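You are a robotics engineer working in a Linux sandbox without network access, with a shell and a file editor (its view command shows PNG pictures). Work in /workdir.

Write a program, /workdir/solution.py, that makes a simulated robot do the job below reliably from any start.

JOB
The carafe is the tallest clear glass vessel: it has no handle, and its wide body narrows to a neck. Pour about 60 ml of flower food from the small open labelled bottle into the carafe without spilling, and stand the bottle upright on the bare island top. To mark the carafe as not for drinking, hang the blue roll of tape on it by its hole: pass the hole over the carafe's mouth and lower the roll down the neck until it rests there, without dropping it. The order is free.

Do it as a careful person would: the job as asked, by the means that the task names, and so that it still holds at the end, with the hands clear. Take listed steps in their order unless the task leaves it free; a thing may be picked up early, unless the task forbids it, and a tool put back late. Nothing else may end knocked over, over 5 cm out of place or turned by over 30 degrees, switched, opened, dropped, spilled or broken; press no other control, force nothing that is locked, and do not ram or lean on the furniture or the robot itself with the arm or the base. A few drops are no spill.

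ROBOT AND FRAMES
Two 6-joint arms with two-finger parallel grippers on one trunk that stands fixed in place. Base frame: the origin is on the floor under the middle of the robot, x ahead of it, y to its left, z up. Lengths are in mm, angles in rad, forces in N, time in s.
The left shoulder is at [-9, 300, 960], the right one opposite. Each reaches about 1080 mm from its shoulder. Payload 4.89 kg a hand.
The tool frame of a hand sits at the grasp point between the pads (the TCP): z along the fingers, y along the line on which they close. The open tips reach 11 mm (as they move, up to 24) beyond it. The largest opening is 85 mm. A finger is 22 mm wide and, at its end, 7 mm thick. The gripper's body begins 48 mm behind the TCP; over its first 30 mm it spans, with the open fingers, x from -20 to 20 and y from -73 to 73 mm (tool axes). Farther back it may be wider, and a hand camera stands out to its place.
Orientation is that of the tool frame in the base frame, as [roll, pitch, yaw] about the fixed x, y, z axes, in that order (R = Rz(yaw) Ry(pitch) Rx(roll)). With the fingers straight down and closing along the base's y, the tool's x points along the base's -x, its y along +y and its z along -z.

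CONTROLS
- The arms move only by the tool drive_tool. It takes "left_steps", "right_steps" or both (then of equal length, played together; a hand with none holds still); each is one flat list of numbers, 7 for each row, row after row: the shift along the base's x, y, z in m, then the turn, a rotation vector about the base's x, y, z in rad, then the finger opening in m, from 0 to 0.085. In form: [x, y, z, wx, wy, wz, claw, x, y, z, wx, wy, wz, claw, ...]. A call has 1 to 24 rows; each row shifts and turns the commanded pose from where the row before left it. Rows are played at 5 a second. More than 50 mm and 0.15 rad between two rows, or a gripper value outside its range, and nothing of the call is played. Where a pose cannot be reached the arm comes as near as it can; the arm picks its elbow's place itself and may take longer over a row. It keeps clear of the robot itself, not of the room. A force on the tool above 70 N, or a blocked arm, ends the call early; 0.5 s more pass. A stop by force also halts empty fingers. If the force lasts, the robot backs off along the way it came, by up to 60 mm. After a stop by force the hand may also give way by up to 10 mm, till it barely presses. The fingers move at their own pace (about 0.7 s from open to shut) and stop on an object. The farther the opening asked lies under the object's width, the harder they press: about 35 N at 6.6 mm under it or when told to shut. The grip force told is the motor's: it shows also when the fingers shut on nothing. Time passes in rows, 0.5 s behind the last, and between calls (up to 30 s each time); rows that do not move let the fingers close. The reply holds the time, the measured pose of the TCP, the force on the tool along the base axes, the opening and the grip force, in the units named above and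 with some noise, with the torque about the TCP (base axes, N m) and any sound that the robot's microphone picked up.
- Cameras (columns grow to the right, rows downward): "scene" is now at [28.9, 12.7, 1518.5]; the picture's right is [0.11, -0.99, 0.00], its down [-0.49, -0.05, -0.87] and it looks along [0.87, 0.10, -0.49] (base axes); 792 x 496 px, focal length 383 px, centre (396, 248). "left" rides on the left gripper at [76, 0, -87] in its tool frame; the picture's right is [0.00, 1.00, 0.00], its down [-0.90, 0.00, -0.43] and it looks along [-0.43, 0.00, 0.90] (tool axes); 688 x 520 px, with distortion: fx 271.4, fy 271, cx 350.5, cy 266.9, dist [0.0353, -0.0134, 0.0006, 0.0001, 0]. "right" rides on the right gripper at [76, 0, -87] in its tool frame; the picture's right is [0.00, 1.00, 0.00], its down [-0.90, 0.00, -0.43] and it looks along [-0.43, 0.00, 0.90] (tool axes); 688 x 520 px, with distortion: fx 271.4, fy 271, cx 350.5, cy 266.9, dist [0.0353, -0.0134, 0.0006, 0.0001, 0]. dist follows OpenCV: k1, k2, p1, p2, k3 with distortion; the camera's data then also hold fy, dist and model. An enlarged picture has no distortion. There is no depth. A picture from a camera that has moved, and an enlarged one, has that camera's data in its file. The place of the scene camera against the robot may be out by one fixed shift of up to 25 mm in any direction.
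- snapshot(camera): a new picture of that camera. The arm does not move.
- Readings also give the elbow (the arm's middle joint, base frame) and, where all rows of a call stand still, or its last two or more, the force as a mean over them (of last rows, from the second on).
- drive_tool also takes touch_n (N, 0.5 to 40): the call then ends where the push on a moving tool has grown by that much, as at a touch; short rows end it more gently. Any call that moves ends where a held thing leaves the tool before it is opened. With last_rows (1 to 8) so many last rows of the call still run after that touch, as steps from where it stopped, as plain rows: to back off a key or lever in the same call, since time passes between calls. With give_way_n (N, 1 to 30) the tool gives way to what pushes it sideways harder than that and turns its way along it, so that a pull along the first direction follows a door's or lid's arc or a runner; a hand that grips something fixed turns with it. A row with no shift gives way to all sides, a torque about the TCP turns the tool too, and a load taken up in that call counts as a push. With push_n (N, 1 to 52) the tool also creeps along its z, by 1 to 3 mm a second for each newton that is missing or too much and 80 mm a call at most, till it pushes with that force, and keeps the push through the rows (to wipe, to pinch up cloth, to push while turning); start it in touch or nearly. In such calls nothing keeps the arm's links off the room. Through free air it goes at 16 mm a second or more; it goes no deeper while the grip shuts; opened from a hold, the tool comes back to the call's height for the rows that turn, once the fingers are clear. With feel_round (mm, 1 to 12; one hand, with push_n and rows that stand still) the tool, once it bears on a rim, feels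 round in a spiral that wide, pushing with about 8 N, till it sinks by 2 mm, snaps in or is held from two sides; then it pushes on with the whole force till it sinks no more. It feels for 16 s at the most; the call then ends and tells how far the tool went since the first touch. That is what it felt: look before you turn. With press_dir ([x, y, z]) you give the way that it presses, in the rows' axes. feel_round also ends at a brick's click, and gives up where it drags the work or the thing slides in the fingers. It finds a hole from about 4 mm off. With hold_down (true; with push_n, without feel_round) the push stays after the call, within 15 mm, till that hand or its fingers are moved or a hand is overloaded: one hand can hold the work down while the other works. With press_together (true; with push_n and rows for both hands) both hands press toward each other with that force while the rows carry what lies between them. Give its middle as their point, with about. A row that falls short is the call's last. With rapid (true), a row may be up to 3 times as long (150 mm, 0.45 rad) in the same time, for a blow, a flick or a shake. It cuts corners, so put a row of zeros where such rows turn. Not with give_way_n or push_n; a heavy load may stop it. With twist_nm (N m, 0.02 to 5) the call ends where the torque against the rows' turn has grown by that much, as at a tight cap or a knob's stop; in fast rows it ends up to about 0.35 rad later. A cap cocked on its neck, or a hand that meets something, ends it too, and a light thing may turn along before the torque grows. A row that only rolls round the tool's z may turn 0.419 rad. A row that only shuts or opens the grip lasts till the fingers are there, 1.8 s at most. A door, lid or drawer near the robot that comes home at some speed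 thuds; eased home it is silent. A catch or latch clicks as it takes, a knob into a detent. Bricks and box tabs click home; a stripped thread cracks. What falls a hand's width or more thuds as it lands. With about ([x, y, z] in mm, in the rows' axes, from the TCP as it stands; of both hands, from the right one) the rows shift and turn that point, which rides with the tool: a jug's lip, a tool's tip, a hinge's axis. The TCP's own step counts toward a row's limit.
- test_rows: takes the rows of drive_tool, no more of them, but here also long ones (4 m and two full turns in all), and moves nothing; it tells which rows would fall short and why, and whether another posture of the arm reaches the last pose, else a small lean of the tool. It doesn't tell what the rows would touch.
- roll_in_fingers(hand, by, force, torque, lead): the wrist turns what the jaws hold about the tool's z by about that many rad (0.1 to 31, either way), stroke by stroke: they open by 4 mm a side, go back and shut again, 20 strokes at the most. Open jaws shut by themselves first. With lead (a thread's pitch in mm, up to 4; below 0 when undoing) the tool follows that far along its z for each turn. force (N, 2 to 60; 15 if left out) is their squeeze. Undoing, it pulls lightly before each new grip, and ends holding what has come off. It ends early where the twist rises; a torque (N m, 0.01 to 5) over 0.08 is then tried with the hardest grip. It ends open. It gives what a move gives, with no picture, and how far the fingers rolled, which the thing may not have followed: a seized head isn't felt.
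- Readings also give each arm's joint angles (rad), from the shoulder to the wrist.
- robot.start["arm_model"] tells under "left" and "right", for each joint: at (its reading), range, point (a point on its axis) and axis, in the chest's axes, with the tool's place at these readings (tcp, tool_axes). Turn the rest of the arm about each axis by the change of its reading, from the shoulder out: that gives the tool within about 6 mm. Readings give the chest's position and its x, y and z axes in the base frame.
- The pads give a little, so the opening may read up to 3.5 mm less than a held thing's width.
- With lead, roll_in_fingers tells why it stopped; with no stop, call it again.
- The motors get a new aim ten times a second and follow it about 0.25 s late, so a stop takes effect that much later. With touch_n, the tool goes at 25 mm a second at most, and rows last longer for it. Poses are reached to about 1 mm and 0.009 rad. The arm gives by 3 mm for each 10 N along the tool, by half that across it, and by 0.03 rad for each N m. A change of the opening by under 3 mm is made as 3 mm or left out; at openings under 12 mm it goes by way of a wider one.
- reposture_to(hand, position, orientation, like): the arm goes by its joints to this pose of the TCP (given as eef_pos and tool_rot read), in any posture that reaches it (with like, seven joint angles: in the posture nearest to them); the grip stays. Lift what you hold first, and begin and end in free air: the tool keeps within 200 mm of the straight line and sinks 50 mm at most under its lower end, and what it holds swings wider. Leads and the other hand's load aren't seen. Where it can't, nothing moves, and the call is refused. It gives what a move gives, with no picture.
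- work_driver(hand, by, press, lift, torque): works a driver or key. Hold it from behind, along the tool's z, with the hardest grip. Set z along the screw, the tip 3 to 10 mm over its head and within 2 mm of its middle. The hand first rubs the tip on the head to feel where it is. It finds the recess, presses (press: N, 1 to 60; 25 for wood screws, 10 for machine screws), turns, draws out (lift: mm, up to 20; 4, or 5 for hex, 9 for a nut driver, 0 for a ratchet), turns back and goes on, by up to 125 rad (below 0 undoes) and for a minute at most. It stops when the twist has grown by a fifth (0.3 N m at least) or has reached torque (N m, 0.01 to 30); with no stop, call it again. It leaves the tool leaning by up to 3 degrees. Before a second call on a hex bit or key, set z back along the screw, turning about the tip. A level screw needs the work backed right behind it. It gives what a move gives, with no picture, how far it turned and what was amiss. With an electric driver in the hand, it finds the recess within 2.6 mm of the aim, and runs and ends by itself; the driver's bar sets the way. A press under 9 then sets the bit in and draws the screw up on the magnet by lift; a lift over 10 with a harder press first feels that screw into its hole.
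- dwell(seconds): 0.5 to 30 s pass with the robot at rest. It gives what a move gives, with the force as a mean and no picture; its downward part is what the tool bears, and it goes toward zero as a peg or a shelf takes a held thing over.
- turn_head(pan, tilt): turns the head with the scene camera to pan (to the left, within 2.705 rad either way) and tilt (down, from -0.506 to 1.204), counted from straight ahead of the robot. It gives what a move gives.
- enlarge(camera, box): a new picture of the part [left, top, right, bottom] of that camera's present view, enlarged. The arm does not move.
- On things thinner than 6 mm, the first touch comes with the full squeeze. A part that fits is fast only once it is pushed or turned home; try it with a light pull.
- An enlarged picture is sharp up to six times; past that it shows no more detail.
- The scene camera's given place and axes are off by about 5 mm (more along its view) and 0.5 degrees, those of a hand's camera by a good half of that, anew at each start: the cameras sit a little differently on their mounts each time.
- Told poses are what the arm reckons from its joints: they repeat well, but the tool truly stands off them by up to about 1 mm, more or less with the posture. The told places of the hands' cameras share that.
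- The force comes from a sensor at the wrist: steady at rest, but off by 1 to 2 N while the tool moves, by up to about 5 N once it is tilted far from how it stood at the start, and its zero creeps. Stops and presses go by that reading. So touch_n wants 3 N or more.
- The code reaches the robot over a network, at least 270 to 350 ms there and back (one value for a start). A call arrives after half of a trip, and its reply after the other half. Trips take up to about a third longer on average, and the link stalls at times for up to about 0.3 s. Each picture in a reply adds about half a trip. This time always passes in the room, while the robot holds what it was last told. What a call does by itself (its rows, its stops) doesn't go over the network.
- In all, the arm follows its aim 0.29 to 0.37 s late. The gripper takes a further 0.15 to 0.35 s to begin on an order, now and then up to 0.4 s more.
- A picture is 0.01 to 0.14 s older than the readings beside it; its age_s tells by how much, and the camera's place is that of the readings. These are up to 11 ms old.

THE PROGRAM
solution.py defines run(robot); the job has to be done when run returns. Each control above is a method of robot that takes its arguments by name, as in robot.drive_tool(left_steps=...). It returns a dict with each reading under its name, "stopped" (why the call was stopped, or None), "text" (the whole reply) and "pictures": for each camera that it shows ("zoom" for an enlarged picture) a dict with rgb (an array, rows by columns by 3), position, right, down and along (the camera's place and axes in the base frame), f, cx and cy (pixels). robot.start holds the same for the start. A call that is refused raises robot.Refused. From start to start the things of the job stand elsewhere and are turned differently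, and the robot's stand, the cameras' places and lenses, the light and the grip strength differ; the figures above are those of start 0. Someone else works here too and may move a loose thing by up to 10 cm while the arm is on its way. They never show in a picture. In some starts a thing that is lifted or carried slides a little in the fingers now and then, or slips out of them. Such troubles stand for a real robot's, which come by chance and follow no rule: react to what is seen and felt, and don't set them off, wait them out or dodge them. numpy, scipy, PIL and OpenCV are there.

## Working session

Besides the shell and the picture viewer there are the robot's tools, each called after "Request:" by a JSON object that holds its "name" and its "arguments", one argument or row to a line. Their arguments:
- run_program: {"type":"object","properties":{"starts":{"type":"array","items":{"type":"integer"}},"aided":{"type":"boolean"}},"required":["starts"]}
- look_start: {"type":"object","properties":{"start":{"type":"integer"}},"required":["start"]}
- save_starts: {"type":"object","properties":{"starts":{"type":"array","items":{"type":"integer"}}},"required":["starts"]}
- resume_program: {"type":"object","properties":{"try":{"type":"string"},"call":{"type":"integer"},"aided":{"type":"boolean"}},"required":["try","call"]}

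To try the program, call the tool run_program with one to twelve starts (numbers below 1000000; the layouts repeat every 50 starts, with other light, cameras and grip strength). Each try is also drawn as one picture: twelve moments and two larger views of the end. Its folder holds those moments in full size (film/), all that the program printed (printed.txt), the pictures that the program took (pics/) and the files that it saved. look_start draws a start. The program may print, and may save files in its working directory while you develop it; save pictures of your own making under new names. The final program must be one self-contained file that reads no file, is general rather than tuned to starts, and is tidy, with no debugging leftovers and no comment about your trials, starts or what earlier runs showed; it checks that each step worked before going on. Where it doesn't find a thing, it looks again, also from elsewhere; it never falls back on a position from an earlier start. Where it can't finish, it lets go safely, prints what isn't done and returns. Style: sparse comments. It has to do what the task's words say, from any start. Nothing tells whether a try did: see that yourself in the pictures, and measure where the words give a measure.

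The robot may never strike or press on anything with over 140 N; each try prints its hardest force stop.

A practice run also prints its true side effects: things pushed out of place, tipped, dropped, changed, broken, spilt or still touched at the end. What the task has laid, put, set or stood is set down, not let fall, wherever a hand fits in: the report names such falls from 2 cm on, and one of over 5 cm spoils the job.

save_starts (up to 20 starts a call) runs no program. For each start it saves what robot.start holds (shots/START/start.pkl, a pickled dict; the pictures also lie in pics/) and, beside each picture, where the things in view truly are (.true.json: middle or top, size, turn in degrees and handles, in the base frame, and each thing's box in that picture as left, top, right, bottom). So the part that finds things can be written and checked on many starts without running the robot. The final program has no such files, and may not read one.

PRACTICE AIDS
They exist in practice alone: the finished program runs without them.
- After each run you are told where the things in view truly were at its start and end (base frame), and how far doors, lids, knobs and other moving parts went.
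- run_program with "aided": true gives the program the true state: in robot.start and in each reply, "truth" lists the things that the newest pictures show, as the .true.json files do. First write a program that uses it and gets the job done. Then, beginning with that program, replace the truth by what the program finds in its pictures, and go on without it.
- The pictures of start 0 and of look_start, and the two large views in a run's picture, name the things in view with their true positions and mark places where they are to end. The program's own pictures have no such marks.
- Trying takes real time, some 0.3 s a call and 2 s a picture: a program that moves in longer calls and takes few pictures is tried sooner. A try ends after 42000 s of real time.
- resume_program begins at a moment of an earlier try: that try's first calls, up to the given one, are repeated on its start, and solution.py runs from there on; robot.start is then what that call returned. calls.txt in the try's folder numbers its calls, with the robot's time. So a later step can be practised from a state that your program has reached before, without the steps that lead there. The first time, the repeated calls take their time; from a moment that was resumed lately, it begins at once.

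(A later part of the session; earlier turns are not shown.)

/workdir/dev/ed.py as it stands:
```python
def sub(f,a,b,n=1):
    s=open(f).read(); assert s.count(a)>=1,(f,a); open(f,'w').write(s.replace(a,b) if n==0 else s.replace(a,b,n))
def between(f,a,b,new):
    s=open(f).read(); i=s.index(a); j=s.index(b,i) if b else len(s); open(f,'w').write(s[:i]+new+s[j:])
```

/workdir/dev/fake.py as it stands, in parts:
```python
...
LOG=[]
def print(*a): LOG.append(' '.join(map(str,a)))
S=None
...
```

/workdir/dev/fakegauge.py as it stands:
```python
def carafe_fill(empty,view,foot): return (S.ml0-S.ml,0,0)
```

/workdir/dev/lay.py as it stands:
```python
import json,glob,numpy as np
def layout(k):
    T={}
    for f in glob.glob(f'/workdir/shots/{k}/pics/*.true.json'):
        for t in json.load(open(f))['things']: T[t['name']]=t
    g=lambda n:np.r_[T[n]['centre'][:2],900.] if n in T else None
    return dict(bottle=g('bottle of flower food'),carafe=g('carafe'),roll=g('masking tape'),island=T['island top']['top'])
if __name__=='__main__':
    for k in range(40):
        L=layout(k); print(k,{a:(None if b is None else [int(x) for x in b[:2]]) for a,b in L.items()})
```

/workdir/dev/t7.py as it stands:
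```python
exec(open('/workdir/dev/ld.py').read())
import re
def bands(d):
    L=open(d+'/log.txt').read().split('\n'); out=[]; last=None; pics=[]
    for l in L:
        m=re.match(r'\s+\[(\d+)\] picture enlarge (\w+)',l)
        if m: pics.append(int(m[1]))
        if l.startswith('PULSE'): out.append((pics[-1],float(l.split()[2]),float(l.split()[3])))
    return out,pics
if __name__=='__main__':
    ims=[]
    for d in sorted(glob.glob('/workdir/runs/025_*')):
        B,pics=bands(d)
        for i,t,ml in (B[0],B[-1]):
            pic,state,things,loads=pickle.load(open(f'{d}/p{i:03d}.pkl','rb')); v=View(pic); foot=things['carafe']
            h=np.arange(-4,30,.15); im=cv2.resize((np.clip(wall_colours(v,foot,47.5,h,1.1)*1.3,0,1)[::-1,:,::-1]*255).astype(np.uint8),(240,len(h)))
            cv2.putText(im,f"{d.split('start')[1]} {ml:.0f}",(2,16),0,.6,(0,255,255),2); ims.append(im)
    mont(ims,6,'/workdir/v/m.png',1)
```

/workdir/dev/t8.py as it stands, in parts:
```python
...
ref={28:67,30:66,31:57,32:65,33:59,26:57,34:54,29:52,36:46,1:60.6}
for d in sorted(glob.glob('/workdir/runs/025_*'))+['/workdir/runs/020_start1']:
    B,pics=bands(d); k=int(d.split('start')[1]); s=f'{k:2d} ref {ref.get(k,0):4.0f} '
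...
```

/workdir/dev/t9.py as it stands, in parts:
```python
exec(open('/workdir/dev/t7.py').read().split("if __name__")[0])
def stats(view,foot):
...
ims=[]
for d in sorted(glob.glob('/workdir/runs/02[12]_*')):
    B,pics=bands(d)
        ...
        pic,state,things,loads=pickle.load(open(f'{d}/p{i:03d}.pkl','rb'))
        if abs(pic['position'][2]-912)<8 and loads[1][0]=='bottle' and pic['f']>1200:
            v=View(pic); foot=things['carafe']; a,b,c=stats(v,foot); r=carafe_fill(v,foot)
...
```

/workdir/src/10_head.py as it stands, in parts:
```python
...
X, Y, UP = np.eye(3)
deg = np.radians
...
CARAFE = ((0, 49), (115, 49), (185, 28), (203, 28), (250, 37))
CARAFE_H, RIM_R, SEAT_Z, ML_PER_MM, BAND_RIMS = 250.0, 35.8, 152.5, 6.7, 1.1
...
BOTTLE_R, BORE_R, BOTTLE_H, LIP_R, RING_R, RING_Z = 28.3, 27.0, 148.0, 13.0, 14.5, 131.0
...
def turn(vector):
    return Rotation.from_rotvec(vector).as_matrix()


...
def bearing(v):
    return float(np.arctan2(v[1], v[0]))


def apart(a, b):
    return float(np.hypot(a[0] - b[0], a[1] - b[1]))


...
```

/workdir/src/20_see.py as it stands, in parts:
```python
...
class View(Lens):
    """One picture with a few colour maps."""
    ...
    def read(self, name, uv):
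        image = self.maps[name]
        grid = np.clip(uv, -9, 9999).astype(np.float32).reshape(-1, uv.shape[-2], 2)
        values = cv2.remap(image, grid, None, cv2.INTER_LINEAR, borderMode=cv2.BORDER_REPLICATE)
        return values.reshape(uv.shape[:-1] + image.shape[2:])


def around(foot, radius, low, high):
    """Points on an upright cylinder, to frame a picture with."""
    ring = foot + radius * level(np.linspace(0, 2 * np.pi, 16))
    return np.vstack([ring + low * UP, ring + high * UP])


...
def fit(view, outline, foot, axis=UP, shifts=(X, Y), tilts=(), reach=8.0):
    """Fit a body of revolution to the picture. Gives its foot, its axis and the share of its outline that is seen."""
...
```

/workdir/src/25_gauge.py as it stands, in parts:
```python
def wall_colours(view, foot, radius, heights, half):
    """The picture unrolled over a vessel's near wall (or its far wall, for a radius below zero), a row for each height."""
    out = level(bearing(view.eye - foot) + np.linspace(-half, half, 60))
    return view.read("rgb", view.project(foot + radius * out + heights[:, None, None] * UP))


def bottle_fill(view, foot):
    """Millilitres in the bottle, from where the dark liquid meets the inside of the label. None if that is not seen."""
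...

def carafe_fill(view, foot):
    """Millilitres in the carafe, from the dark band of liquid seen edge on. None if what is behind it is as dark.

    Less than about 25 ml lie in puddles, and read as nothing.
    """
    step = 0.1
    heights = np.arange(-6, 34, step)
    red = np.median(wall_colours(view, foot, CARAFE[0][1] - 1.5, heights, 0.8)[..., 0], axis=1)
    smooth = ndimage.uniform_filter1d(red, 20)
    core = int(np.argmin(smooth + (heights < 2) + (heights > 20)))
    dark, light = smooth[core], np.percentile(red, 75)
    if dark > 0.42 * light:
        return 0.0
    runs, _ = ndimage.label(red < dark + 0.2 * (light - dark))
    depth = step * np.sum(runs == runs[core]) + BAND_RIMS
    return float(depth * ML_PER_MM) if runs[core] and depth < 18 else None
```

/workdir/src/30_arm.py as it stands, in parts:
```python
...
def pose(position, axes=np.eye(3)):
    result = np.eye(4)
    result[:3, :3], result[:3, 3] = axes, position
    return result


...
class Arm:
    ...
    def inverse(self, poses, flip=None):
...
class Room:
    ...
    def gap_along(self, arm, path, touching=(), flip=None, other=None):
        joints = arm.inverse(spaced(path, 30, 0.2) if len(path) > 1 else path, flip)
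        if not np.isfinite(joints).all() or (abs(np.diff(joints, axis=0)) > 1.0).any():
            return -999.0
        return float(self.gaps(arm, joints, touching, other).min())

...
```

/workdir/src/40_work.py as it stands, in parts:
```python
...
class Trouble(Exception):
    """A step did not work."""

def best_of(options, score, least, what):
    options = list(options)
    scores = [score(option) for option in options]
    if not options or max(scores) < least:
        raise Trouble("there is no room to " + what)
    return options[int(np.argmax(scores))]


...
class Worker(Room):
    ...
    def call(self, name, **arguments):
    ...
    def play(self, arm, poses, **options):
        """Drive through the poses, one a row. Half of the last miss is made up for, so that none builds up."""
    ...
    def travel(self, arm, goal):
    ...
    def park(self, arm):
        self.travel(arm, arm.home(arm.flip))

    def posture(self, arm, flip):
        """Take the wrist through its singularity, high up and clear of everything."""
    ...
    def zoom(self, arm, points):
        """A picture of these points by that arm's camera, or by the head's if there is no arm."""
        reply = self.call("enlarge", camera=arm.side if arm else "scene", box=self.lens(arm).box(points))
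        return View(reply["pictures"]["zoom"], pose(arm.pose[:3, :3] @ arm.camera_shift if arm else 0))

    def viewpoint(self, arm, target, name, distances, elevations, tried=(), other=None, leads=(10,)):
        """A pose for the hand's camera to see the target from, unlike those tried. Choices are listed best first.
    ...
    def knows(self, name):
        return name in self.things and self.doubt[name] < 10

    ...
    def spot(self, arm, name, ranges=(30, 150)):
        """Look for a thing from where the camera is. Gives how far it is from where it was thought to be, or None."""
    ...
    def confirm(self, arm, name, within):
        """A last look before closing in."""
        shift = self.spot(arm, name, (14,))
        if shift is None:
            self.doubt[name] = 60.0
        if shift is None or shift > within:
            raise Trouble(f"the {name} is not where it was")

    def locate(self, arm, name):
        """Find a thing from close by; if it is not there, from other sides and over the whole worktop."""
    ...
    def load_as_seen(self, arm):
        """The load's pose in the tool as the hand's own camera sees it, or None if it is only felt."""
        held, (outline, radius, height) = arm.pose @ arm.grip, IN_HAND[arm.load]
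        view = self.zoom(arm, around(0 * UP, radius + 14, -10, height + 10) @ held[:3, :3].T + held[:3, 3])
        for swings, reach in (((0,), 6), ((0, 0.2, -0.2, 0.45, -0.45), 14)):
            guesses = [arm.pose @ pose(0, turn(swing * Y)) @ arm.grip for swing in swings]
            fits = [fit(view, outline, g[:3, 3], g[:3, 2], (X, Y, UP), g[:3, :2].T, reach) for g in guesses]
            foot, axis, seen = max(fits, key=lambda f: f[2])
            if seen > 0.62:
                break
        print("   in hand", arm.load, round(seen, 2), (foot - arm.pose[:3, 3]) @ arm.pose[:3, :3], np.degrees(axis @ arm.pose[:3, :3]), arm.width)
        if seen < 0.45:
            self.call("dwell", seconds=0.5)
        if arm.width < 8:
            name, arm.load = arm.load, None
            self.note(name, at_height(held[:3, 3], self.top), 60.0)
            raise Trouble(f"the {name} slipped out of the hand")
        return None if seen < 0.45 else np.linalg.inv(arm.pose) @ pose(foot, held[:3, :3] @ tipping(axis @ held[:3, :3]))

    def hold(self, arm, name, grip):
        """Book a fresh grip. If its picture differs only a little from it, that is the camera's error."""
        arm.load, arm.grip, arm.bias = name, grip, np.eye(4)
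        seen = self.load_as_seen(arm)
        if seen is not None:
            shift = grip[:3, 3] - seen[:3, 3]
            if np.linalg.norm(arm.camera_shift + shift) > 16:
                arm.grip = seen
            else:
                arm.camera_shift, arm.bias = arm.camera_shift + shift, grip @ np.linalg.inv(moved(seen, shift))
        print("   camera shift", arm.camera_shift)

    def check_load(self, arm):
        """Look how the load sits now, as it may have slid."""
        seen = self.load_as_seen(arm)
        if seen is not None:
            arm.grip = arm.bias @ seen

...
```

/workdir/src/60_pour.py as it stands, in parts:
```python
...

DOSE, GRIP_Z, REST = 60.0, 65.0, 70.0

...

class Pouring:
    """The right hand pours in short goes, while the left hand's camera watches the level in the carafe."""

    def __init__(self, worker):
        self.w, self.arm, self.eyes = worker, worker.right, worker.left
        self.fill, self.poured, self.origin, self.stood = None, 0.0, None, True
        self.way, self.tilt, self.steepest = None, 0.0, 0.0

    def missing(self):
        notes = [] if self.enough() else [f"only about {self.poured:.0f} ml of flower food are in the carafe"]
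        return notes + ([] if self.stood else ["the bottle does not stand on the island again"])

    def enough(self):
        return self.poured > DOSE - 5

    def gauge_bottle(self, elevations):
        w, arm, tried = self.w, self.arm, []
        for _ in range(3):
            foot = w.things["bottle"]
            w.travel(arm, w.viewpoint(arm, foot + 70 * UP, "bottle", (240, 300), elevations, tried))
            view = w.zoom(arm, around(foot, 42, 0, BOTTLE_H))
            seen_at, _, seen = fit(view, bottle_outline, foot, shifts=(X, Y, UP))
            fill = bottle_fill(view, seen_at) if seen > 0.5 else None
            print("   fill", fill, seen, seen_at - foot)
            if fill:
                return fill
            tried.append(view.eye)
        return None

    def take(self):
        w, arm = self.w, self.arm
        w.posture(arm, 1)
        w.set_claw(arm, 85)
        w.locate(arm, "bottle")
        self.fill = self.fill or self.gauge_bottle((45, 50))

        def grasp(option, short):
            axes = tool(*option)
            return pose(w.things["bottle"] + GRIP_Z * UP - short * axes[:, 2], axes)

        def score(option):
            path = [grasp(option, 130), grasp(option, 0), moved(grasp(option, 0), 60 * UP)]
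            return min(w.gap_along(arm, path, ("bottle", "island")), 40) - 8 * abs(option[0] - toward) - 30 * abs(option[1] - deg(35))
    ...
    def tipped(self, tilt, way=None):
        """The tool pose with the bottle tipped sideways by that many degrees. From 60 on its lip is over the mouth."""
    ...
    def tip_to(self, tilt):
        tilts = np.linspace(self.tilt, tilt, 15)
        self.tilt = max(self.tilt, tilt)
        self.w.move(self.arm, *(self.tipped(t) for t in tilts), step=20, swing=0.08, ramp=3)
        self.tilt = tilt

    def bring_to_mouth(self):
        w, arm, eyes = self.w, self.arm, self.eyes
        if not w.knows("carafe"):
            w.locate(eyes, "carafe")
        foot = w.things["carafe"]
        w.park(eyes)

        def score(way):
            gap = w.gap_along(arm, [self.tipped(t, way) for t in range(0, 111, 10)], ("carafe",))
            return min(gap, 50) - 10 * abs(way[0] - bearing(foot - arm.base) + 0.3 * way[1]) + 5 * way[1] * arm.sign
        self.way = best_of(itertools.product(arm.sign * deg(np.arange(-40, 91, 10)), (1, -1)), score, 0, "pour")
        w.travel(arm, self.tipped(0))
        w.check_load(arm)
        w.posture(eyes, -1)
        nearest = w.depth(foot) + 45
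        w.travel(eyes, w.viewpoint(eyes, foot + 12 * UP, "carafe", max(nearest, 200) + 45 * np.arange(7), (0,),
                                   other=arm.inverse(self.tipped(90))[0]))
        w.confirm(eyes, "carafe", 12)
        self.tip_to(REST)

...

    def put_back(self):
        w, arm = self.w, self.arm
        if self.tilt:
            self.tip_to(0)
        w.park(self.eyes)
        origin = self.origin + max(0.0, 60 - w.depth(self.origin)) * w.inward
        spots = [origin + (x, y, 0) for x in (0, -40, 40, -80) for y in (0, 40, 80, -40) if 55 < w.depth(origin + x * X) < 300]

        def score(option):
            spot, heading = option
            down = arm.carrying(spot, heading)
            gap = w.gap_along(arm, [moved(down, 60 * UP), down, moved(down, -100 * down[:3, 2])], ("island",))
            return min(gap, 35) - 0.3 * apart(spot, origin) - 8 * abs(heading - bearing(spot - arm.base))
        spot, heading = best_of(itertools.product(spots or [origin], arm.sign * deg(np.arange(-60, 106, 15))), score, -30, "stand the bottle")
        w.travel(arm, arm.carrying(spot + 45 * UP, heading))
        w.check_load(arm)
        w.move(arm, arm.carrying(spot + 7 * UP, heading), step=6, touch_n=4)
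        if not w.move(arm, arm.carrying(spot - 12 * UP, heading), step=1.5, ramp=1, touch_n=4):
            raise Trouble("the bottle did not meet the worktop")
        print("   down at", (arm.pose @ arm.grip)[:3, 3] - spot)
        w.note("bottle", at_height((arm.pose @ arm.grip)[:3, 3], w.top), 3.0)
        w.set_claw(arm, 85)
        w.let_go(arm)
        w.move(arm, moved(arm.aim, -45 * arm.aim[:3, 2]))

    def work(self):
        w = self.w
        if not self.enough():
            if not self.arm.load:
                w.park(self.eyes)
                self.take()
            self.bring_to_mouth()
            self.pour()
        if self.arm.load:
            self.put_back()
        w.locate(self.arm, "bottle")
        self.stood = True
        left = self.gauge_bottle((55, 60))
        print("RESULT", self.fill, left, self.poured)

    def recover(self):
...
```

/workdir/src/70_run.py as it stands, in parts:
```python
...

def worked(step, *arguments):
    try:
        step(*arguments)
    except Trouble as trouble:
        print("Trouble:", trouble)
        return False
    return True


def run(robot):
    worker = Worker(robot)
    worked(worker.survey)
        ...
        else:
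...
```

```bash
cd /workdir && cat > dev/t10.py <<'EOF'
exec(open('/workdir/dev/t7.py').read().split("if __name__")[0])
np.set_printoptions(precision=2)
def cf(view, foot, pc=70):
    step = 0.1
    heights = np.arange(-6, 34, step)
    col = wall_colours(view, foot, CARAFE[0][1] - 1.5, heights, 0.8)
    red = np.percentile(col[..., 0], pc, axis=1)
    smooth = ndimage.uniform_filter1d(red, 20)
    core = int(np.argmin(smooth + (heights < 2) + (heights > 20)))
    dark, light = smooth[core], np.percentile(red, 75)
    runs, _ = ndimage.label(red < dark + 0.2 * (light - dark))
    depth = step * np.sum(runs == runs[core]) + BAND_RIMS
    patch = col[core-8:core+8]
    spread = np.subtract(*np.percentile(patch[...,0],[90,10]))
    return f"dark {dark:.2f} light {light:.2f} ratio {dark/light:.2f} ml {depth*ML_PER_MM:3.0f} spread {spread/light:.2f} {spread/dark:.2f} rgb {np.median(patch.reshape(-1,3),0)} h {heights[core]:.0f}"
for d in sorted(glob.glob('/workdir/runs/02[12]_*')):
    B,pics=bands(d)
    for i in pics:
        pic,state,things,loads=pickle.load(open(f'{d}/p{i:03d}.pkl','rb'))
        if abs(pic['position'][2]-912)<8 and loads[1][0]=='bottle' and pic['f']>1200:
            print(d[-8:],i,cf(View(pic),things['carafe']))
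for d in sorted(glob.glob('/workdir/runs/025_*'))+['/workdir/runs/020_start1']:
    B,pics=bands(d); k=int(d.split('start')[1])
    for i,t,ml in B:
        p=pickle.load(open(f'{d}/p{i:03d}.pkl','rb'))
        print(k,cf(View(p[0]),p[2]['carafe']))
EOF
python3 dev/t10.py
```

```text
_start12 101 dark 0.49 light 0.84 ratio 0.58 ml  28 spread 0.58 0.99 rgb [0.41 0.39 0.34] h 11
_start16 92 dark 0.45 light 0.90 ratio 0.50 ml  25 spread 0.42 0.85 rgb [0.38 0.33 0.25] h 6
1_start2 92 dark 0.58 light 0.58 ratio 1.00 ml 161 spread 0.51 0.51 rgb [0.53 0.52 0.48] h 12
1_start2 94 dark 0.44 light 0.60 ratio 0.75 ml  14 spread 0.29 0.39 rgb [0.45 0.43 0.41] h 2
1_start2 96 dark 0.59 light 0.59 ratio 1.00 ml  76 spread 0.50 0.50 rgb [0.55 0.53 0.5 ] h 12
_start22 91 dark 0.43 light 0.43 ratio 0.99 ml  27 spread 1.12 1.13 rgb [0.39 0.38 0.34] h 13
_start22 93 dark 0.34 light 0.60 ratio 0.57 ml  27 spread 0.73 1.28 rgb [0.3  0.29 0.22] h 14
_start22 95 dark 0.40 light 0.40 ratio 0.99 ml  56 spread 1.10 1.11 rgb [0.36 0.35 0.31] h 8
_start23 102 dark 0.89 light 0.89 ratio 1.00 ml  91 spread 0.15 0.15 rgb [0.87 0.84 0.76] h 2
_start23 104 dark 0.36 light 0.81 ratio 0.45 ml  36 spread 0.29 0.65 rgb [0.31 0.29 0.23] h 14
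_start23 106 dark 0.84 light 0.84 ratio 1.00 ml  31 spread 0.15 0.15 rgb [0.83 0.79 0.72] h 11
_start25 94 dark 0.34 light 0.76 ratio 0.45 ml  25 spread 0.64 1.42 rgb [0.31 0.32 0.31] h 14
1_start8 99 dark 0.36 light 0.83 ratio 0.44 ml  35 spread 0.33 0.76 rgb [0.32 0.32 0.27] h 12
_start10 90 dark 0.35 light 0.51 ratio 0.68 ml  18 spread 0.46 0.67 rgb [0.27 0.2  0.19] h 12
_start13 95 dark 0.43 light 0.62 ratio 0.70 ml  19 spread 0.39 0.56 rgb [0.36 0.3  0.29] h 11
_start17 100 dark 0.36 light 0.69 ratio 0.52 ml  27 spread 0.48 0.92 rgb [0.31 0.31 0.29] h 13
2_start3 95 dark 0.35 light 0.64 ratio 0.56 ml  20 spread 0.49 0.87 rgb [0.27 0.26 0.2 ] h 6
2_start5 100 dark 0.46 light 0.79 ratio 0.59 ml  34 spread 0.30 0.51 rgb [0.48 0.5  0.51] h 6
2_start6 88 dark 0.39 light 0.72 ratio 0.55 ml  30 spread 0.50 0.91 rgb [0.35 0.35 0.33] h 12
2_start7 92 dark 0.47 light 0.98 ratio 0.48 ml  49 spread 0.32 0.67 rgb [0.38 0.35 0.28] h 12
2_start9 95 dark 0.47 light 0.99 ratio 0.48 ml  26 spread 0.36 0.76 rgb [0.42 0.4  0.34] h 15
11 dark 0.15 light 0.71 ratio 0.21 ml  30 spread 0.08 0.38 rgb [0.13 0.12 0.1 ] h 11
11 dark 0.14 light 0.66 ratio 0.21 ml  51 spread 0.08 0.39 rgb [0.12 0.11 0.1 ] h 11
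11 dark 0.15 light 0.73 ratio 0.21 ml  66 spread 0.08 0.39 rgb [0.13 0.12 0.11] h 11
18 dark 0.19 light 0.90 ratio 0.22 ml  31 spread 0.06 0.28 rgb [0.18 0.16 0.15] h 13
18 dark 0.19 light 0.89 ratio 0.21 ml  54 spread 0.06 0.27 rgb [0.18 0.15 0.14] h 13
18 dark 0.18 light 0.84 ratio 0.21 ml  65 spread 0.06 0.28 rgb [0.16 0.14 0.13] h 13
26 dark 0.17 light 0.61 ratio 0.29 ml  38 spread 0.09 0.33 rgb [0.17 0.14 0.11] h 12
26 dark 0.18 light 0.64 ratio 0.29 ml  56 spread 0.10 0.35 rgb [0.18 0.15 0.12] h 12
27 dark 0.44 light 0.77 ratio 0.58 ml  17 spread 0.20 0.34 rgb [0.39 0.31 0.28] h 2
27 dark 0.23 light 0.74 ratio 0.31 ml  47 spread 0.13 0.42 rgb [0.22 0.21 0.2 ] h 12
27 dark 0.23 light 0.75 ratio 0.31 ml  61 spread 0.13 0.43 rgb [0.22 0.21 0.21] h 12
28 dark 0.20 light 0.67 ratio 0.30 ml  31 spread 0.12 0.40 rgb [0.18 0.16 0.15] h 11
28 dark 0.19 light 0.66 ratio 0.29 ml  52 spread 0.11 0.39 rgb [0.18 0.16 0.14] h 12
28 dark 0.18 light 0.62 ratio 0.28 ml  64 spread 0.12 0.41 rgb [0.17 0.14 0.13] h 12
29 dark 0.17 light 0.66 ratio 0.25 ml  32 spread 0.14 0.55 rgb [0.16 0.14 0.13] h 13
29 dark 0.18 light 0.72 ratio 0.25 ml  54 spread 0.14 0.54 rgb [0.18 0.16 0.13] h 13
30 dark 0.25 light 0.74 ratio 0.34 ml  18 spread 0.15 0.45 rgb [0.18 0.15 0.12] h 8
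30 dark 0.19 light 0.80 ratio 0.24 ml  52 spread 0.07 0.29 rgb [0.18 0.17 0.14] h 11
30 dark 0.16 light 0.71 ratio 0.23 ml  67 spread 0.07 0.30 rgb [0.16 0.14 0.12] h 12
31 dark 0.18 light 0.57 ratio 0.31 ml  34 spread 0.16 0.50 rgb [0.17 0.15 0.13] h 12
31 dark 0.18 light 0.56 ratio 0.31 ml  58 spread 0.16 0.49 rgb [0.17 0.15 0.13] h 12
32 dark 0.16 light 0.59 ratio 0.27 ml  29 spread 0.12 0.43 rgb [0.14 0.13 0.11] h 12
32 dark 0.17 light 0.63 ratio 0.27 ml  53 spread 0.11 0.42 rgb [0.15 0.14 0.11] h 15
32 dark 0.15 light 0.58 ratio 0.27 ml  64 spread 0.12 0.43 rgb [0.14 0.12 0.11] h 15
33 dark 0.19 light 0.67 ratio 0.29 ml  38 spread 0.10 0.34 rgb [0.19 0.17 0.15] h 12
33 dark 0.19 light 0.65 ratio 0.29 ml  58 spread 0.10 0.35 rgb [0.18 0.16 0.15] h 12
34 dark 0.16 light 0.49 ratio 0.33 ml  34 spread 0.14 0.42 rgb [0.15 0.13 0.1 ] h 12
34 dark 0.18 light 0.52 ratio 0.34 ml  54 spread 0.14 0.42 rgb [0.17 0.15 0.12] h 12
36 dark 0.16 light 0.78 ratio 0.21 ml  30 spread 0.09 0.41 rgb [0.15 0.13 0.11] h 11
36 dark 0.16 light 0.81 ratio 0.20 ml  54 spread 0.08 0.39 rgb [0.16 0.14 0.11] h 12
1 dark 0.19 light 0.71 ratio 0.26 ml  38 spread 0.11 0.41 rgb [0.17 0.16 0.16] h 12
1 dark 0.16 light 0.67 ratio 0.24 ml  59 spread 0.11 0.45 rgb [0.15 0.15 0.15] h 16
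```

```bash
cd /workdir && cat dev/fake.py && cat dev/sum.py
```

```text
"""Kinematic stand-in for the robot with perfect sight, to test planning and recovery.  usage: fake.py first last [troubles] [-v]"""
import os; os.environ['OMP_NUM_THREADS']='1'; os.environ['OPENBLAS_NUM_THREADS']='1'
exec(open('/workdir/dev/ld.py').read())
sys.path.insert(0,'/workdir/dev')
from lay import layout
import traceback,builtins,warnings; warnings.simplefilter("ignore")
LOG=[]
def print(*a): LOG.append(' '.join(map(str,a)))
S=None
class Fake:
    class Refused(Exception): pass
    def __init__(s,seed,troubles):
        s.rng=r=np.random.default_rng(seed); k=seed%40; L=layout(k)
        s.start=pickle.load(open(f'/workdir/shots/{k}/start.pkl','rb'))
        s.arms={n:Arm(n,s.start) for n in('left','right')}; s.room=Room(list(s.arms.values()))
        s.edge=L['island'][0]-460; s.room.edge=np.array([s.edge,0,900.])
        s.T={n:pose(L[n] if L[n] is not None else [s.edge+130,-250,900]) for n in('roll','bottle','carafe')}
        if seed>=40:
            for n in s.T: s.shove(n,0,70)
        s.cmd={n:a.pose for n,a in s.arms.items()}; s.calls=0; s.time=0; s.hung=False; s.ml=r.uniform(124,167); s.ml0=s.ml; s.worst=(99,''); s.spilt=False
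        s.events={int(r.integers(8,125)):r.choice(['roll','bottle','carafe','slip','slide','blind']) for _ in range(troubles)}; s.blind=0
    def held(s,n): return any(a.load==n for a in s.arms.values())
    def shove(s,n,lo=40,hi=100):
        R=dict(roll=56,bottle=29,carafe=50)
        for _ in range(60):
            p=s.T[n][:3,3]+s.rng.uniform(lo,hi)*level(s.rng.uniform(0,7))
            if not R[n]+8<p[0]-s.edge<290 or any(apart(p,s.T[m][:3,3])<R[n]+R[m]+25 for m in s.T if m!=n and not(m=='roll' and getattr(s,'hung',0))): continue
            s.room.things[n]=p; s.room.doubt[n]=0; ok=True
            for a in s.arms.values():
                c,r,_=a.balls(a.joints); ok&=(s.room.gap_to(n,c[0])-r).min()>8
            if ok:
                if n=='carafe' and getattr(s,'hung',0): s.T['roll']=moved(s.T['roll'],p-s.T[n][:3,3])
                s.T[n]=pose(p); return True
    def tick(s):
        s.calls+=1; s.time+=.7
        e=s.events.pop(s.calls,None)
        if e is None: return
        a=next((a for a in s.arms.values() if a.load),None); done=False
        if e in s.T:
            busy=e=='carafe' and a and apart((a.pose@a.grip)[:3,3],s.T[e][:3,3])<130
            done=not s.held(e) and not(e=='roll' and s.hung) and not busy and s.shove(e)
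        elif e=='blind': s.blind=2; done=True
        elif a and e=='slide':
            a.grip=pose(s.rng.normal(0,3,3)*[1,0,1],turn([0,s.rng.normal(0,.06),0]))@a.grip; s.T[a.load]=a.pose@a.grip; done=True
        elif a and e=='slip':
            p=s.T[a.load][:3,3]
            if p[0]>s.edge+10 and p[2]<(960 if a.load=='bottle' else 1300) and p[2]>905 and apart(p,s.T['carafe'][:3,3])>110:
                s.T[a.load]=pose(at_height(p,900)); a.load=None; a.width=0; done=True
        if done: print('EVENT',e,s.calls)
        else: s.events[s.calls+1]=e
    def reply(s,stopped=None,pic=None):
        d={'stopped':stopped,'pictures':pic or {}}
        for n,a in s.arms.items():
            d.update({n+'_eef_pos':a.pose[:3,3],n+'_tool_rot':Rotation.from_matrix(a.pose[:3,:3]).as_euler('xyz'),n+'_joint angles':np.insert(a.joints,2,0),n+'_grip_width':a.width,n+'_contact_force':[0,0,0]})
        return d
    def low(s,a,P):
        if a.load:
            f=(P@a.grip)[:3,3]; c=s.T['carafe'][:3,3]; d=apart(f,c)
            if a.load=='roll' and d<90: return f[2]-(1052.7 if d<1.5 else 1150)
            return f[2]-900 if f[0]>s.edge else 99
        return P[2,3]-tip_reach(a.width)-900 if P[2,2]<-.9 and P[0,3]>s.edge else 99
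    def drive_tool(s,touch_n=None,**kw):
        s.tick(); (key,steps),=kw.items(); n=key[:-6]; a=s.arms[n]; rows=np.reshape(steps,(-1,7))
        if len(rows)>24 or np.linalg.norm(rows[:,:3],axis=1).max()>.05 or np.linalg.norm(rows[:,3:6],axis=1).max()>.15: raise s.Refused('rows')
        for row in rows:
            s.time+=.2; P=pose(s.cmd[n][:3,3]+1000*row[:3],turn(row[3:6])@s.cmd[n][:3,:3]); stop=None
            l0,l1=s.low(a,a.pose),s.low(a,P)
            if l1<-.01 and l1<l0-1e-6 and l0>-20:
                if touch_n: P=moved(P,-l1*UP); stop='as much as was asked'
                elif l1<-4: s.worst=min(s.worst,(l1,f'pressed at {s.calls}'))
            s.cmd[n]=P; j=a.inverse(P)[0]
            if np.isfinite(j).all() and abs(j-a.joints).max()<1.5: a.pose,a.joints=P,j
            if a.load: s.T[a.load]=a.pose@a.grip
            s.audit(a)
            if a.load=='bottle':
                th=np.degrees(lean(s.T['bottle'][:3,2])); out=max(0,s.ml-(150-(th-86)*10))*.09
                s.ml-=out
                if out and apart((s.T['bottle']@[0,0,148,1])[:3],s.T['carafe'][:3,3])>30: s.spilt=True
            if stop: return s.reply(stop)
        claw=rows[-1,6]*1000
        if claw!=a.claw:
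            a.claw=claw; p=a.pose[:3,3]
            if a.load and claw>a.width:
                f=s.T[a.load][:3,3]
                if a.load=='roll' and apart(f,s.T['carafe'][:3,3])<5 and f[2]<1140: s.hung=True
                else:
                    if f[2]>910: print('DROP',a.load,f)
                    s.T[a.load]=pose(at_height(f,900))
                a.load=None
            if not a.load:
                a.width=claw; r,b=s.T['roll'][:3,3],s.T['bottle'][:3,3]
                if claw==0:
                    if a.pose[2,2]<-.9 and abs(apart(p,r)-47)<12 and p[2]<935: a.load,a.width='roll',18
                    elif abs(a.pose[2,2])<.2 and abs(apart(p,r)-68)<10 and abs(p[2]-913)<8: a.load,a.width='roll',25
                    elif apart(p,b)<18 and p[2]<1000: a.load,a.width='bottle',53
                    if a.load: a.grip=np.linalg.inv(a.pose)@s.T[a.load]
        return s.reply()
    def audit(s,a):
        c,r,p=a.balls(a.joints); c=c[0]; R=s.room
        for n in s.T:
            if s.held(n) or n=='roll' and s.hung: continue
            R.things[n]=s.T[n][:3,3]; R.doubt[n]=0
            if n=='carafe' and s.hung: R.shapes[n]=CARAFE_WITH_ROLL
            g=R.gap_to(n,c)-r
            aimed=apart(a.pose[:3,3],R.things[n])<(140 if n!='bottle' else 70) and (n!='carafe' or a.side=='left') and (n!='bottle' or a.side=='right') and (n!='roll' or a.side=='left')
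            g=g[p<=BODY] if aimed else g
            s.worst=min(s.worst,(g.min(),f'{a.side} {n} at {s.calls}'))
    def reposture_to(s,hand,position,like,orientation):
        s.tick(); a=s.arms[hand]; a.joints=np.delete(like,2); a.flip=1 if a.joints[4]>0 else -1; s.cmd[hand]=a.pose=a.forward(a.joints)[0][0]; return s.reply()
    def picture(s,camera):
        s.tick(); p=dict(s.start['pictures'][camera])
        if camera!='scene':
            M=s.arms[camera].pose@np.linalg.inv(Arm(camera,s.start).pose); p['position']=M[:3,:3]@p['position']+M[:3,3]
            for k in('right','down','along'): p[k]=M[:3,:3]@p[k]
        if s.blind: s.blind-=1; p['blind']=1
        return p
    def snapshot(s,camera): return {'pictures':{camera:s.picture(camera)}}
    def enlarge(s,camera,box): return {'pictures':{'zoom':s.picture(camera)}}
    def dwell(s,seconds): s.tick(); s.time+=seconds; return s.reply()
    def turn_head(s,**k): s.tick(); return s.reply()
class View(Lens):
    def __init__(s,p,m=np.eye(4)): Lens.__init__(s,p,m); s.blind='blind' in p
    def sees(s,q): return not s.blind and s.inside(s.project(q)) and (q-s.eye)@s.axes[2]>20
def finder(n):
    def f(view,region,z):
        p=S.T[n][:3,3]
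        if view.sees(middle_of(n,p)) and abs(p[2]-z)<45 and region[0]<p[0]<region[1] and region[2]<p[1]<region[3]: return at_height(p,z)
    return f
for n in FINDERS: FINDERS[n]=finder(n)
find_carafe=FINDERS['carafe']; find_roll=FINDERS['roll']; find_bottle=FINDERS['bottle']
def fit(view,outline,foot,axis=UP,shifts=(X,Y),tilts=(),reach=8.):
    n={'roll':'roll','labe':'bottle','bott':'bottle','rim_':'carafe','cara':'carafe'}[outline.__name__[:4]]; T=S.T[n]
    if not view.blind and view.sees(T[:3,3]+T[:3,2]*dict(roll=12,bottle=40,carafe=250)[n]) and np.linalg.norm(T[:3,3]-foot)<3*reach: return T[:3,3].copy(),T[:3,2].copy() if len(tilts) else axis,.9
    return np.array(foot,float),axis,.1
def find_edge(view,inside,half=0): return None if view.blind else (np.array([S.edge,inside[1],inside[2]]),X)
def bottle_fill(view,foot): return None if view.blind else S.ml
exec(open('/workdir/dev/fakegauge.py').read())
a,b=int(sys.argv[1]),int(sys.argv[2]); nt=int(sys.argv[3]) if len(sys.argv)>3 else 0; good=0
for seed in range(a,b):
    LOG.clear(); S=Fake(seed,nt); t0=time.process_time()
    try: run(S)
    except Exception: LOG.append('CRASH '+traceback.format_exc()[-420:])
    ok=S.hung and abs(S.ml0-S.ml-60)<10 and not S.spilt and not S.held('bottle') and LOG[-1]=='Done.' and S.worst[0]>-4 and not any(l.startswith('DROP') for l in LOG)
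    good+=ok
    if '-v' in sys.argv: builtins.print('\n'.join(LOG), {n:t[:3,3] for n,t in S.T.items()},S.edge)
    if not ok or nt==0 and any(l.startswith('Trouble') for l in LOG):
        builtins.print(seed,'OK' if ok else 'FAIL','t',round(S.time),'cpu',round(time.process_time()-t0),'ml',round(S.ml0-S.ml),'spilt'*S.spilt,'worst',round(S.worst[0]),S.worst[1],[l[:60] if l[:2]!='CR' else l for l,_ in itertools.groupby(l.replace('Trouble: ','') for l in LOG if l.startswith(('Trouble','EVENT','DROP','CRASH','Not done')))][:9],flush=True)
builtins.print('good',good,'of',b-a)
import sys,glob,re
import numpy as np
np.set_printoptions(precision=1,suppress=True)
for d in sorted(sum((glob.glob(f'/workdir/runs/{a}_*') for a in sys.argv[1:]),[]),key=lambda d:(d.split('_')[0],int(d.split('start')[1]))):
    try: L=open(d+'/log.txt').read().split('\n')
    except Exception as e: print(d,'no log'); continue
    slides=[];last=None;seen=[];widths=[]
    for i,l in enumerate(L):
        m=re.match(r'\s+in hand (\w+) ([\d.]+) \[(.*?)\] \[(.*?)\] ([\d.]+)',l)
        if m:
            p=np.array(m[3].split(),float);a=np.array(m[4].split(),float); seen.append(float(m[2]))
            if 'camera shift' in L[i+1]: last=None; slides.append(0); widths.append(m[5]); continue
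            if last is None: last=(p,a)
            if slides: slides[-1]=max(slides[-1],np.linalg.norm(p-last[0])+np.linalg.norm(a-last[1]))
    T='\n'.join(L)
    sank=[round(float(x)) for x in re.findall(r'sank to ([\d.-]+)',T)]
    pulses=[(round(float(a),1),round(float(b))) for a,b in re.findall(r'PULSE \S+ (\S+) (\S+)',T)]
    res=re.findall(r'RESULT (.*)',T); res=[round(float(x)) if x!='None' else None for x in res[-1].split()] if res else ''
    print(d[14:],'off',T.count('offset'),'sank',sank,'slide',np.array(slides),'w',*widths,'seen',min(seen,default=0),pulses or '',res,[l for l in L if l.startswith(('Done','Not done'))])
    prev=None
    for l in L:
        if l.startswith(('Trouble','no touch','Traceback')) and l!=prev: print('      ',l[:160]); prev=l
```

```bash
cd /workdir && cp -r src /tmp/src_before_final && python3 - <<'EOF'
exec(open('dev/ed.py').read())
f='src/25_gauge.py'
between(f,'def carafe_fill',None,'''def carafe_fill(view, foot):
    """Millilitres in the carafe, from the dark band of liquid seen edge on. None if what is behind it is as dark.

    Less than about 25 ml lie in puddles, and read as nothing.
    """
    step = 0.1
    heights = np.arange(-6, 34, step)
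    red = np.percentile(wall_colours(view, foot, CARAFE[0][1] - 1.5, heights, 0.8)[..., 0], 70, axis=1)
    smooth = ndimage.uniform_filter1d(red, 20)
    core = int(np.argmin(smooth + (heights < 2) + (heights > 20)))
    dark, light = smooth[core], np.percentile(red, 75)
    if dark > max(0.38 * light, 0.25):
        return 0.0
    runs, _ = ndimage.label(red < dark + 0.2 * (light - dark))
    depth = step * np.sum(runs == runs[core]) + BAND_RIMS
    return float(depth * ML_PER_MM) if runs[core] and depth < 18 else None


''')

f='src/60_pour.py'
between(f,'DOSE, GRIP_Z','class Pouring','''DOSE, FIRST_GO, GRIP_Z = 60.0, 43.0, 65.0

# Tilts are in degrees. One go at FIRST_TILT leaves FIRST_LEAVES ml in the bottle. Each further one gives ML_AGAIN,
# and ML_PER_DEGREE more for a steeper tilt.
REST, FIRST_TILT, STEEPEST = 70.0, 93.5, 105.0
FIRST_LEAVES, FULL, ML_AGAIN, ML_PER_DEGREE = 102.0, 165.0, 6.0, 6.7


''')
between(f,'    def __init__(self, worker):','    def take(self):','''    def __init__(self, worker):
        self.w, self.arm, self.eyes = worker, worker.right, worker.left
        self.fill, self.poured, self.gauged = None, 0.0, True
        self.origin, self.stood = None, True
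        self.way, self.tilt, self.steepest = None, 0.0, 0.0

    def missing(self):
        checks = {f"only about {self.poured:.0f} ml of flower food are in the carafe": self.enough(),
                  "the level in the carafe could not be checked": self.gauged,
                  "the bottle is not seen standing on the island": self.stood}
        return [words for words, passed in checks.items() if not passed]

    def enough(self):
        return self.poured > DOSE - 3.5

    def gauge_bottle(self):
        w, arm, tried = self.w, self.arm, []
        for _ in range(3):
            foot = w.things["bottle"]
            w.travel(arm, w.viewpoint(arm, foot + 70 * UP, "bottle", (240, 300), (45, 50), tried))
            view = w.zoom(arm, around(foot, 42, 0, BOTTLE_H))
            seen_at, _, seen = fit(view, bottle_outline, foot, shifts=(X, Y, UP))
            fill = bottle_fill(view, seen_at) if seen > 0.5 else None
            if fill:
                return fill
            tried.append(view.eye)
        return None

''')
sub(f,'self.gauge_bottle((45, 50))','self.gauge_bottle()')
between(f,'    def bring_to_mouth(self):','    def put_back(self):','''    def watch(self, tried=()):
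        """Bring the free hand's camera level with the carafe's floor."""
        w, foot = self.w, self.w.things["carafe"]
        distances = max(w.depth(foot) + 45, 200) + 45 * np.arange(7)
        pouring = self.arm.inverse(self.tipped(90))[0]
        w.travel(self.eyes, w.viewpoint(self.eyes, foot + 12 * UP, "carafe", distances, (0,), tried, pouring))

    def bring_to_mouth(self):
        w, arm, eyes = self.w, self.arm, self.eyes
        if not w.knows("carafe"):
            w.locate(eyes, "carafe")
        toward = bearing(w.things["carafe"] - arm.base)
        w.park(eyes)

        def score(way):
            gap = w.gap_along(arm, [self.tipped(t, way) for t in range(0, 111, 10)], ("carafe",))
            return min(gap, 50) - 10 * abs(way[0] - toward + 0.3 * way[1]) + 5 * way[1] * arm.sign
        self.way = best_of(itertools.product(arm.sign * deg(np.arange(-40, 91, 10)), (1, -1)), score, 0, "pour")
        w.travel(arm, self.tipped(0))
        w.check_load(arm)
        w.posture(eyes, -1)
        self.watch()
        w.confirm(eyes, "carafe", 12)
        self.tip_to(REST)

    def gauge_carafe(self, expected):
        """Millilitres in the carafe, or None. A reading far from what is expected is checked from other sides."""
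        readings, tried = [], []
        for _ in range(3):
            if tried and not worked(self.watch, tried):
                break
            foot = self.w.things["carafe"]
            view = self.w.zoom(self.eyes, around(foot, 55, -8, 45))
            tried.append(view.eye)
            reading = carafe_fill(view, foot)
            if reading is not None:
                readings.append(max(reading, 15.0))
                if abs(readings[-1] - expected) < 16:
                    break
        return min(readings, key=lambda ml: abs(ml - expected), default=None)

    def next_go(self):
        """The tilt for the next go, and what should be in the carafe after it."""
        if not self.steepest:
            return FIRST_TILT + (FIRST_LEAVES + FIRST_GO - (self.fill or FULL)) / ML_PER_DEGREE, FIRST_GO
        steeper = np.clip((DOSE + 1 - self.poured - ML_AGAIN) / ML_PER_DEGREE, -0.4, 2.8)
        return self.steepest + steeper, self.poured + ML_AGAIN + steeper * ML_PER_DEGREE

    def pour(self):
        w, arm = self.w, self.arm
        for _ in range(8):
            w.check_load(arm)
            w.confirm(self.eyes, "carafe", 12)
            tilt, expected = self.next_go()
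            if tilt > STEEPEST:
                break
            self.steepest = tilt
            tilts = [*np.linspace(REST, tilt, 8)[1:], *[tilt] * 10, *np.linspace(tilt, REST, 6)[1:]]
            w.play(arm, [self.tipped(t) for t in tilts])
            w.call("dwell", seconds=4)
            level_seen = self.gauge_carafe(expected)
            self.poured, self.gauged = level_seen or expected, level_seen is not None
            if self.enough():
                return
        raise Trouble("too little comes out of the bottle")

''')
sub(f,'0.3 * apart(spot, origin)','apart(spot, origin)')
sub(f,'np.arange(-60, 106, 15)','np.arange(-60, 106, 10)')
sub(f,'''        print("   down at", (arm.pose @ arm.grip)[:3, 3] - spot)
''','')
sub(f,'''        w.locate(self.arm, "bottle")
        self.stood = True
        left = self.gauge_bottle((55, 60))
        print("RESULT", self.fill, left, self.poured)
''','''        if w.spot(self.arm, "bottle") is None:
            w.locate(self.arm, "bottle")
        self.stood = True
''')

f='src/70_run.py'
between(f,'def worked','def run','')
f='src/40_work.py'
sub(f,'def best_of(','''def worked(step, *arguments):
    try:
        step(*arguments)
    except Trouble as trouble:
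        print("Trouble:", trouble)
        return False
    return True


def best_of(''')
between(f,'        for swings, reach in (((0,), 6)','        if seen < 0.45:\n            self.call("dwell"','''        fits = []
        for swings, reach in (((0,), 6), ((0, 0.2, -0.2, 0.45, -0.45), 14)):
            guesses = [arm.pose @ pose(0, turn(swing * Y)) @ arm.grip for swing in swings]
            fits += [fit(view, outline, g[:3, 3], g[:3, 2], (X, Y, UP), g[:3, :2].T, reach) for g in guesses]
            foot, axis, seen = max(fits, key=lambda f: f[2])
            if seen > 0.62:
                break
''')
sub(f,'''        print("   camera shift", arm.camera_shift)
''','')
import re
f='src/50_roll.py'
s=open(f).read(); s=re.sub(r'\n +print\(.*\)(?=\n)','',s); open(f,'w').write(s)
EOF
grep -n "print(" src/*.py; awk 'length>120{print FILENAME": "FNR": "length}' src/*.py
```

```text
src/40_work.py:17:        print("Trouble:", trouble)
src/70_run.py:19:    print("Not done: " + "; ".join(missing) + "." if missing else "Done.")
src/20_see.py: 103: 123
src/20_see.py: 221: 126
src/25_gauge.py: 2: 123
src/30_arm.py: 118: 122
src/30_arm.py: 126: 122
src/30_arm.py: 213: 124
src/30_arm.py: 240: 129
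src/40_work.py: 66: 127
src/40_work.py: 115: 121
src/40_work.py: 137: 125
src/40_work.py: 173: 122
src/40_work.py: 202: 136
src/40_work.py: 239: 121
src/50_roll.py: 40: 122
src/50_roll.py: 116: 122
src/50_roll.py: 151: 122
src/50_roll.py: 182: 121
src/60_pour.py: 55: 134
src/60_pour.py: 58: 134
src/60_pour.py: 84: 128
src/60_pour.py: 166: 127
src/60_pour.py: 173: 142
```

```bash
cd /workdir && cat > dev/fakegauge.py <<'EOF'
def carafe_fill(view,foot): return None if view.blind else (S.ml0-S.ml if S.ml0-S.ml>25 else 0.0)
EOF
python3 - <<'EOF'
exec(open('dev/ed.py').read())
sub('dev/fake.py',"out=max(0,s.ml-(150-(th-86)*10))*.09","out=max(0,s.ml-(s.bias+88-(th-93.5)*7.5))*.11*(th>84)")
sub('dev/fake.py',"s.ml0=s.ml;","s.ml0=s.ml; s.bias=np.random.default_rng(seed+999).normal(0,6);")
sub('dev/fake.py',"LOG[-1]=='Done.'","LOG[-1].startswith('Done')")
sub('dev/fake.py',"if not ok or nt==0 and","if not ok or any('take the bottle' in l for l in LOG) or nt==0 and")
EOF
nproc; (for i in 0 20 40 60; do python3 dev/fake.py $i $((i+20)) > /tmp/f$i.txt 2>&1 & done; wait; cat /tmp/f0.txt /tmp/f20.txt /tmp/f40.txt /tmp/f60.txt)
```

```text
2
good 20 of 20
good 20 of 20
good 20 of 20
good 20 of 20
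```

```bash
cd /workdir && (for i in 80 150; do python3 dev/fake.py $i $((i+70)) 2 > /tmp/f$i.txt 2>&1 & done; wait; cat /tmp/f80.txt /tmp/f150.txt)
```

```text
92 FAIL t 257 cpu 3 ml 64  worst -17 left bottle at 88 ['there is no room to take the bottle', 'EVENT slip 87', 'the bottle slipped out of the hand']
104 FAIL t 200 cpu 2 ml 0  worst 36 right carafe at 70 ['EVENT carafe 51', 'the carafe is not where it was', 'there is no room to take the bottle', 'Not done: only about 0 ml of flower food are in the carafe.']
132 FAIL t 202 cpu 2 ml 0  worst 34 left bottle at 60 ['EVENT bottle 29', 'there is no room to take the bottle', 'EVENT blind 76', 'there is no room to take the bottle', 'Not done: only about 0 ml of flower food are in the carafe.']
good 67 of 70
good 70 of 70
```

```bash
cd /workdir && python3 dev/fake.py 104 105 2 -v | tail -3; python3 dev/fake.py 132 133 2 -v | tail -3; cat dev/lay.py; python3 - <<'EOF'
import sys; sys.path.insert(0,'dev')
from lay import layout
import numpy as np
np.set_printoptions(precision=0,suppress=True)
for k in range(40):
    L=layout(k)
    if L['bottle'] is not None and L['carafe'] is not None: print(k,(np.array(L['bottle'])-L['carafe'])[:2],end='; ')
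EOF
```

```text
Not done: only about 0 ml of flower food are in the carafe. {'roll': array([ 747.7, -159.3, 1052.7]), 'bottle': array([ 868.7, -150.4,  900. ]), 'carafe': array([ 747.7, -159.3,  900. ])} 650.0
104 FAIL t 200 cpu 3 ml 0  worst 36 right carafe at 70 ['EVENT carafe 51', 'the carafe is not where it was', 'there is no room to take the bottle', 'Not done: only about 0 ml of flower food are in the carafe.']
good 0 of 1
Not done: only about 0 ml of flower food are in the carafe. {'roll': array([ 813. ,  -50.8, 1052.7]), 'bottle': array([912. , -17.6, 900. ]), 'carafe': array([813. , -50.8, 900. ])} 650.0
132 FAIL t 202 cpu 3 ml 0  worst 34 left bottle at 60 ['EVENT bottle 29', 'there is no room to take the bottle', 'EVENT blind 76', 'there is no room to take the bottle', 'Not done: only about 0 ml of flower food are in the carafe.']
good 0 of 1
import json,glob,numpy as np
def layout(k):
    T={}
    for f in glob.glob(f'/workdir/shots/{k}/pics/*.true.json'):
        for t in json.load(open(f))['things']: T[t['name']]=t
    g=lambda n:np.r_[T[n]['centre'][:2],900.] if n in T else None
    return dict(bottle=g('bottle of flower food'),carafe=g('carafe'),roll=g('masking tape'),island=T['island top']['top'])
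if __name__=='__main__':
    for k in range(40):
        L=layout(k); print(k,{a:(None if b is None else [int(x) for x in b[:2]]) for a,b in L.items()})
0 [  62. -236.]; 1 [ -69. -108.]; 2 [-184.  -87.]; 3 [ -68. -154.]; 4 [   3. -166.]; 5 [ -37. -149.]; 6 [ -88. -274.]; 7 [  14. -112.]; 8 [-135.  -83.]; 9 [ -92. -350.]; 10 [  12. -142.]; 11 [ -70. -214.]; 12 [148.   0.]; 13 [  37. -160.]; 14 [142. -88.]; 15 [  41. -254.]; 16 [-154. -219.]; 17 [ -39. -123.]; 18 [   7. -299.]; 19 [150. -96.]; 20 [139. -54.]; 21 [  80. -122.]; 22 [ -97. -292.]; 23 [  -6. -290.]; 24 [135. -80.]; 25 [-105. -147.]; 26 [ 154. -108.]; 27 [ -13. -140.]; 28 [  62. -242.]; 29 [ -92. -115.]; 30 [  64. -306.]; 31 [  45. -380.]; 32 [  39. -182.]; 33 [  54. -241.]; 34 [ -14. -379.]; 35 [ 157. -169.]; 36 [-111.   45.]; 37 [  27. -211.]; 38 [ -38. -277.]; 39 [  78. -292.]; 
```

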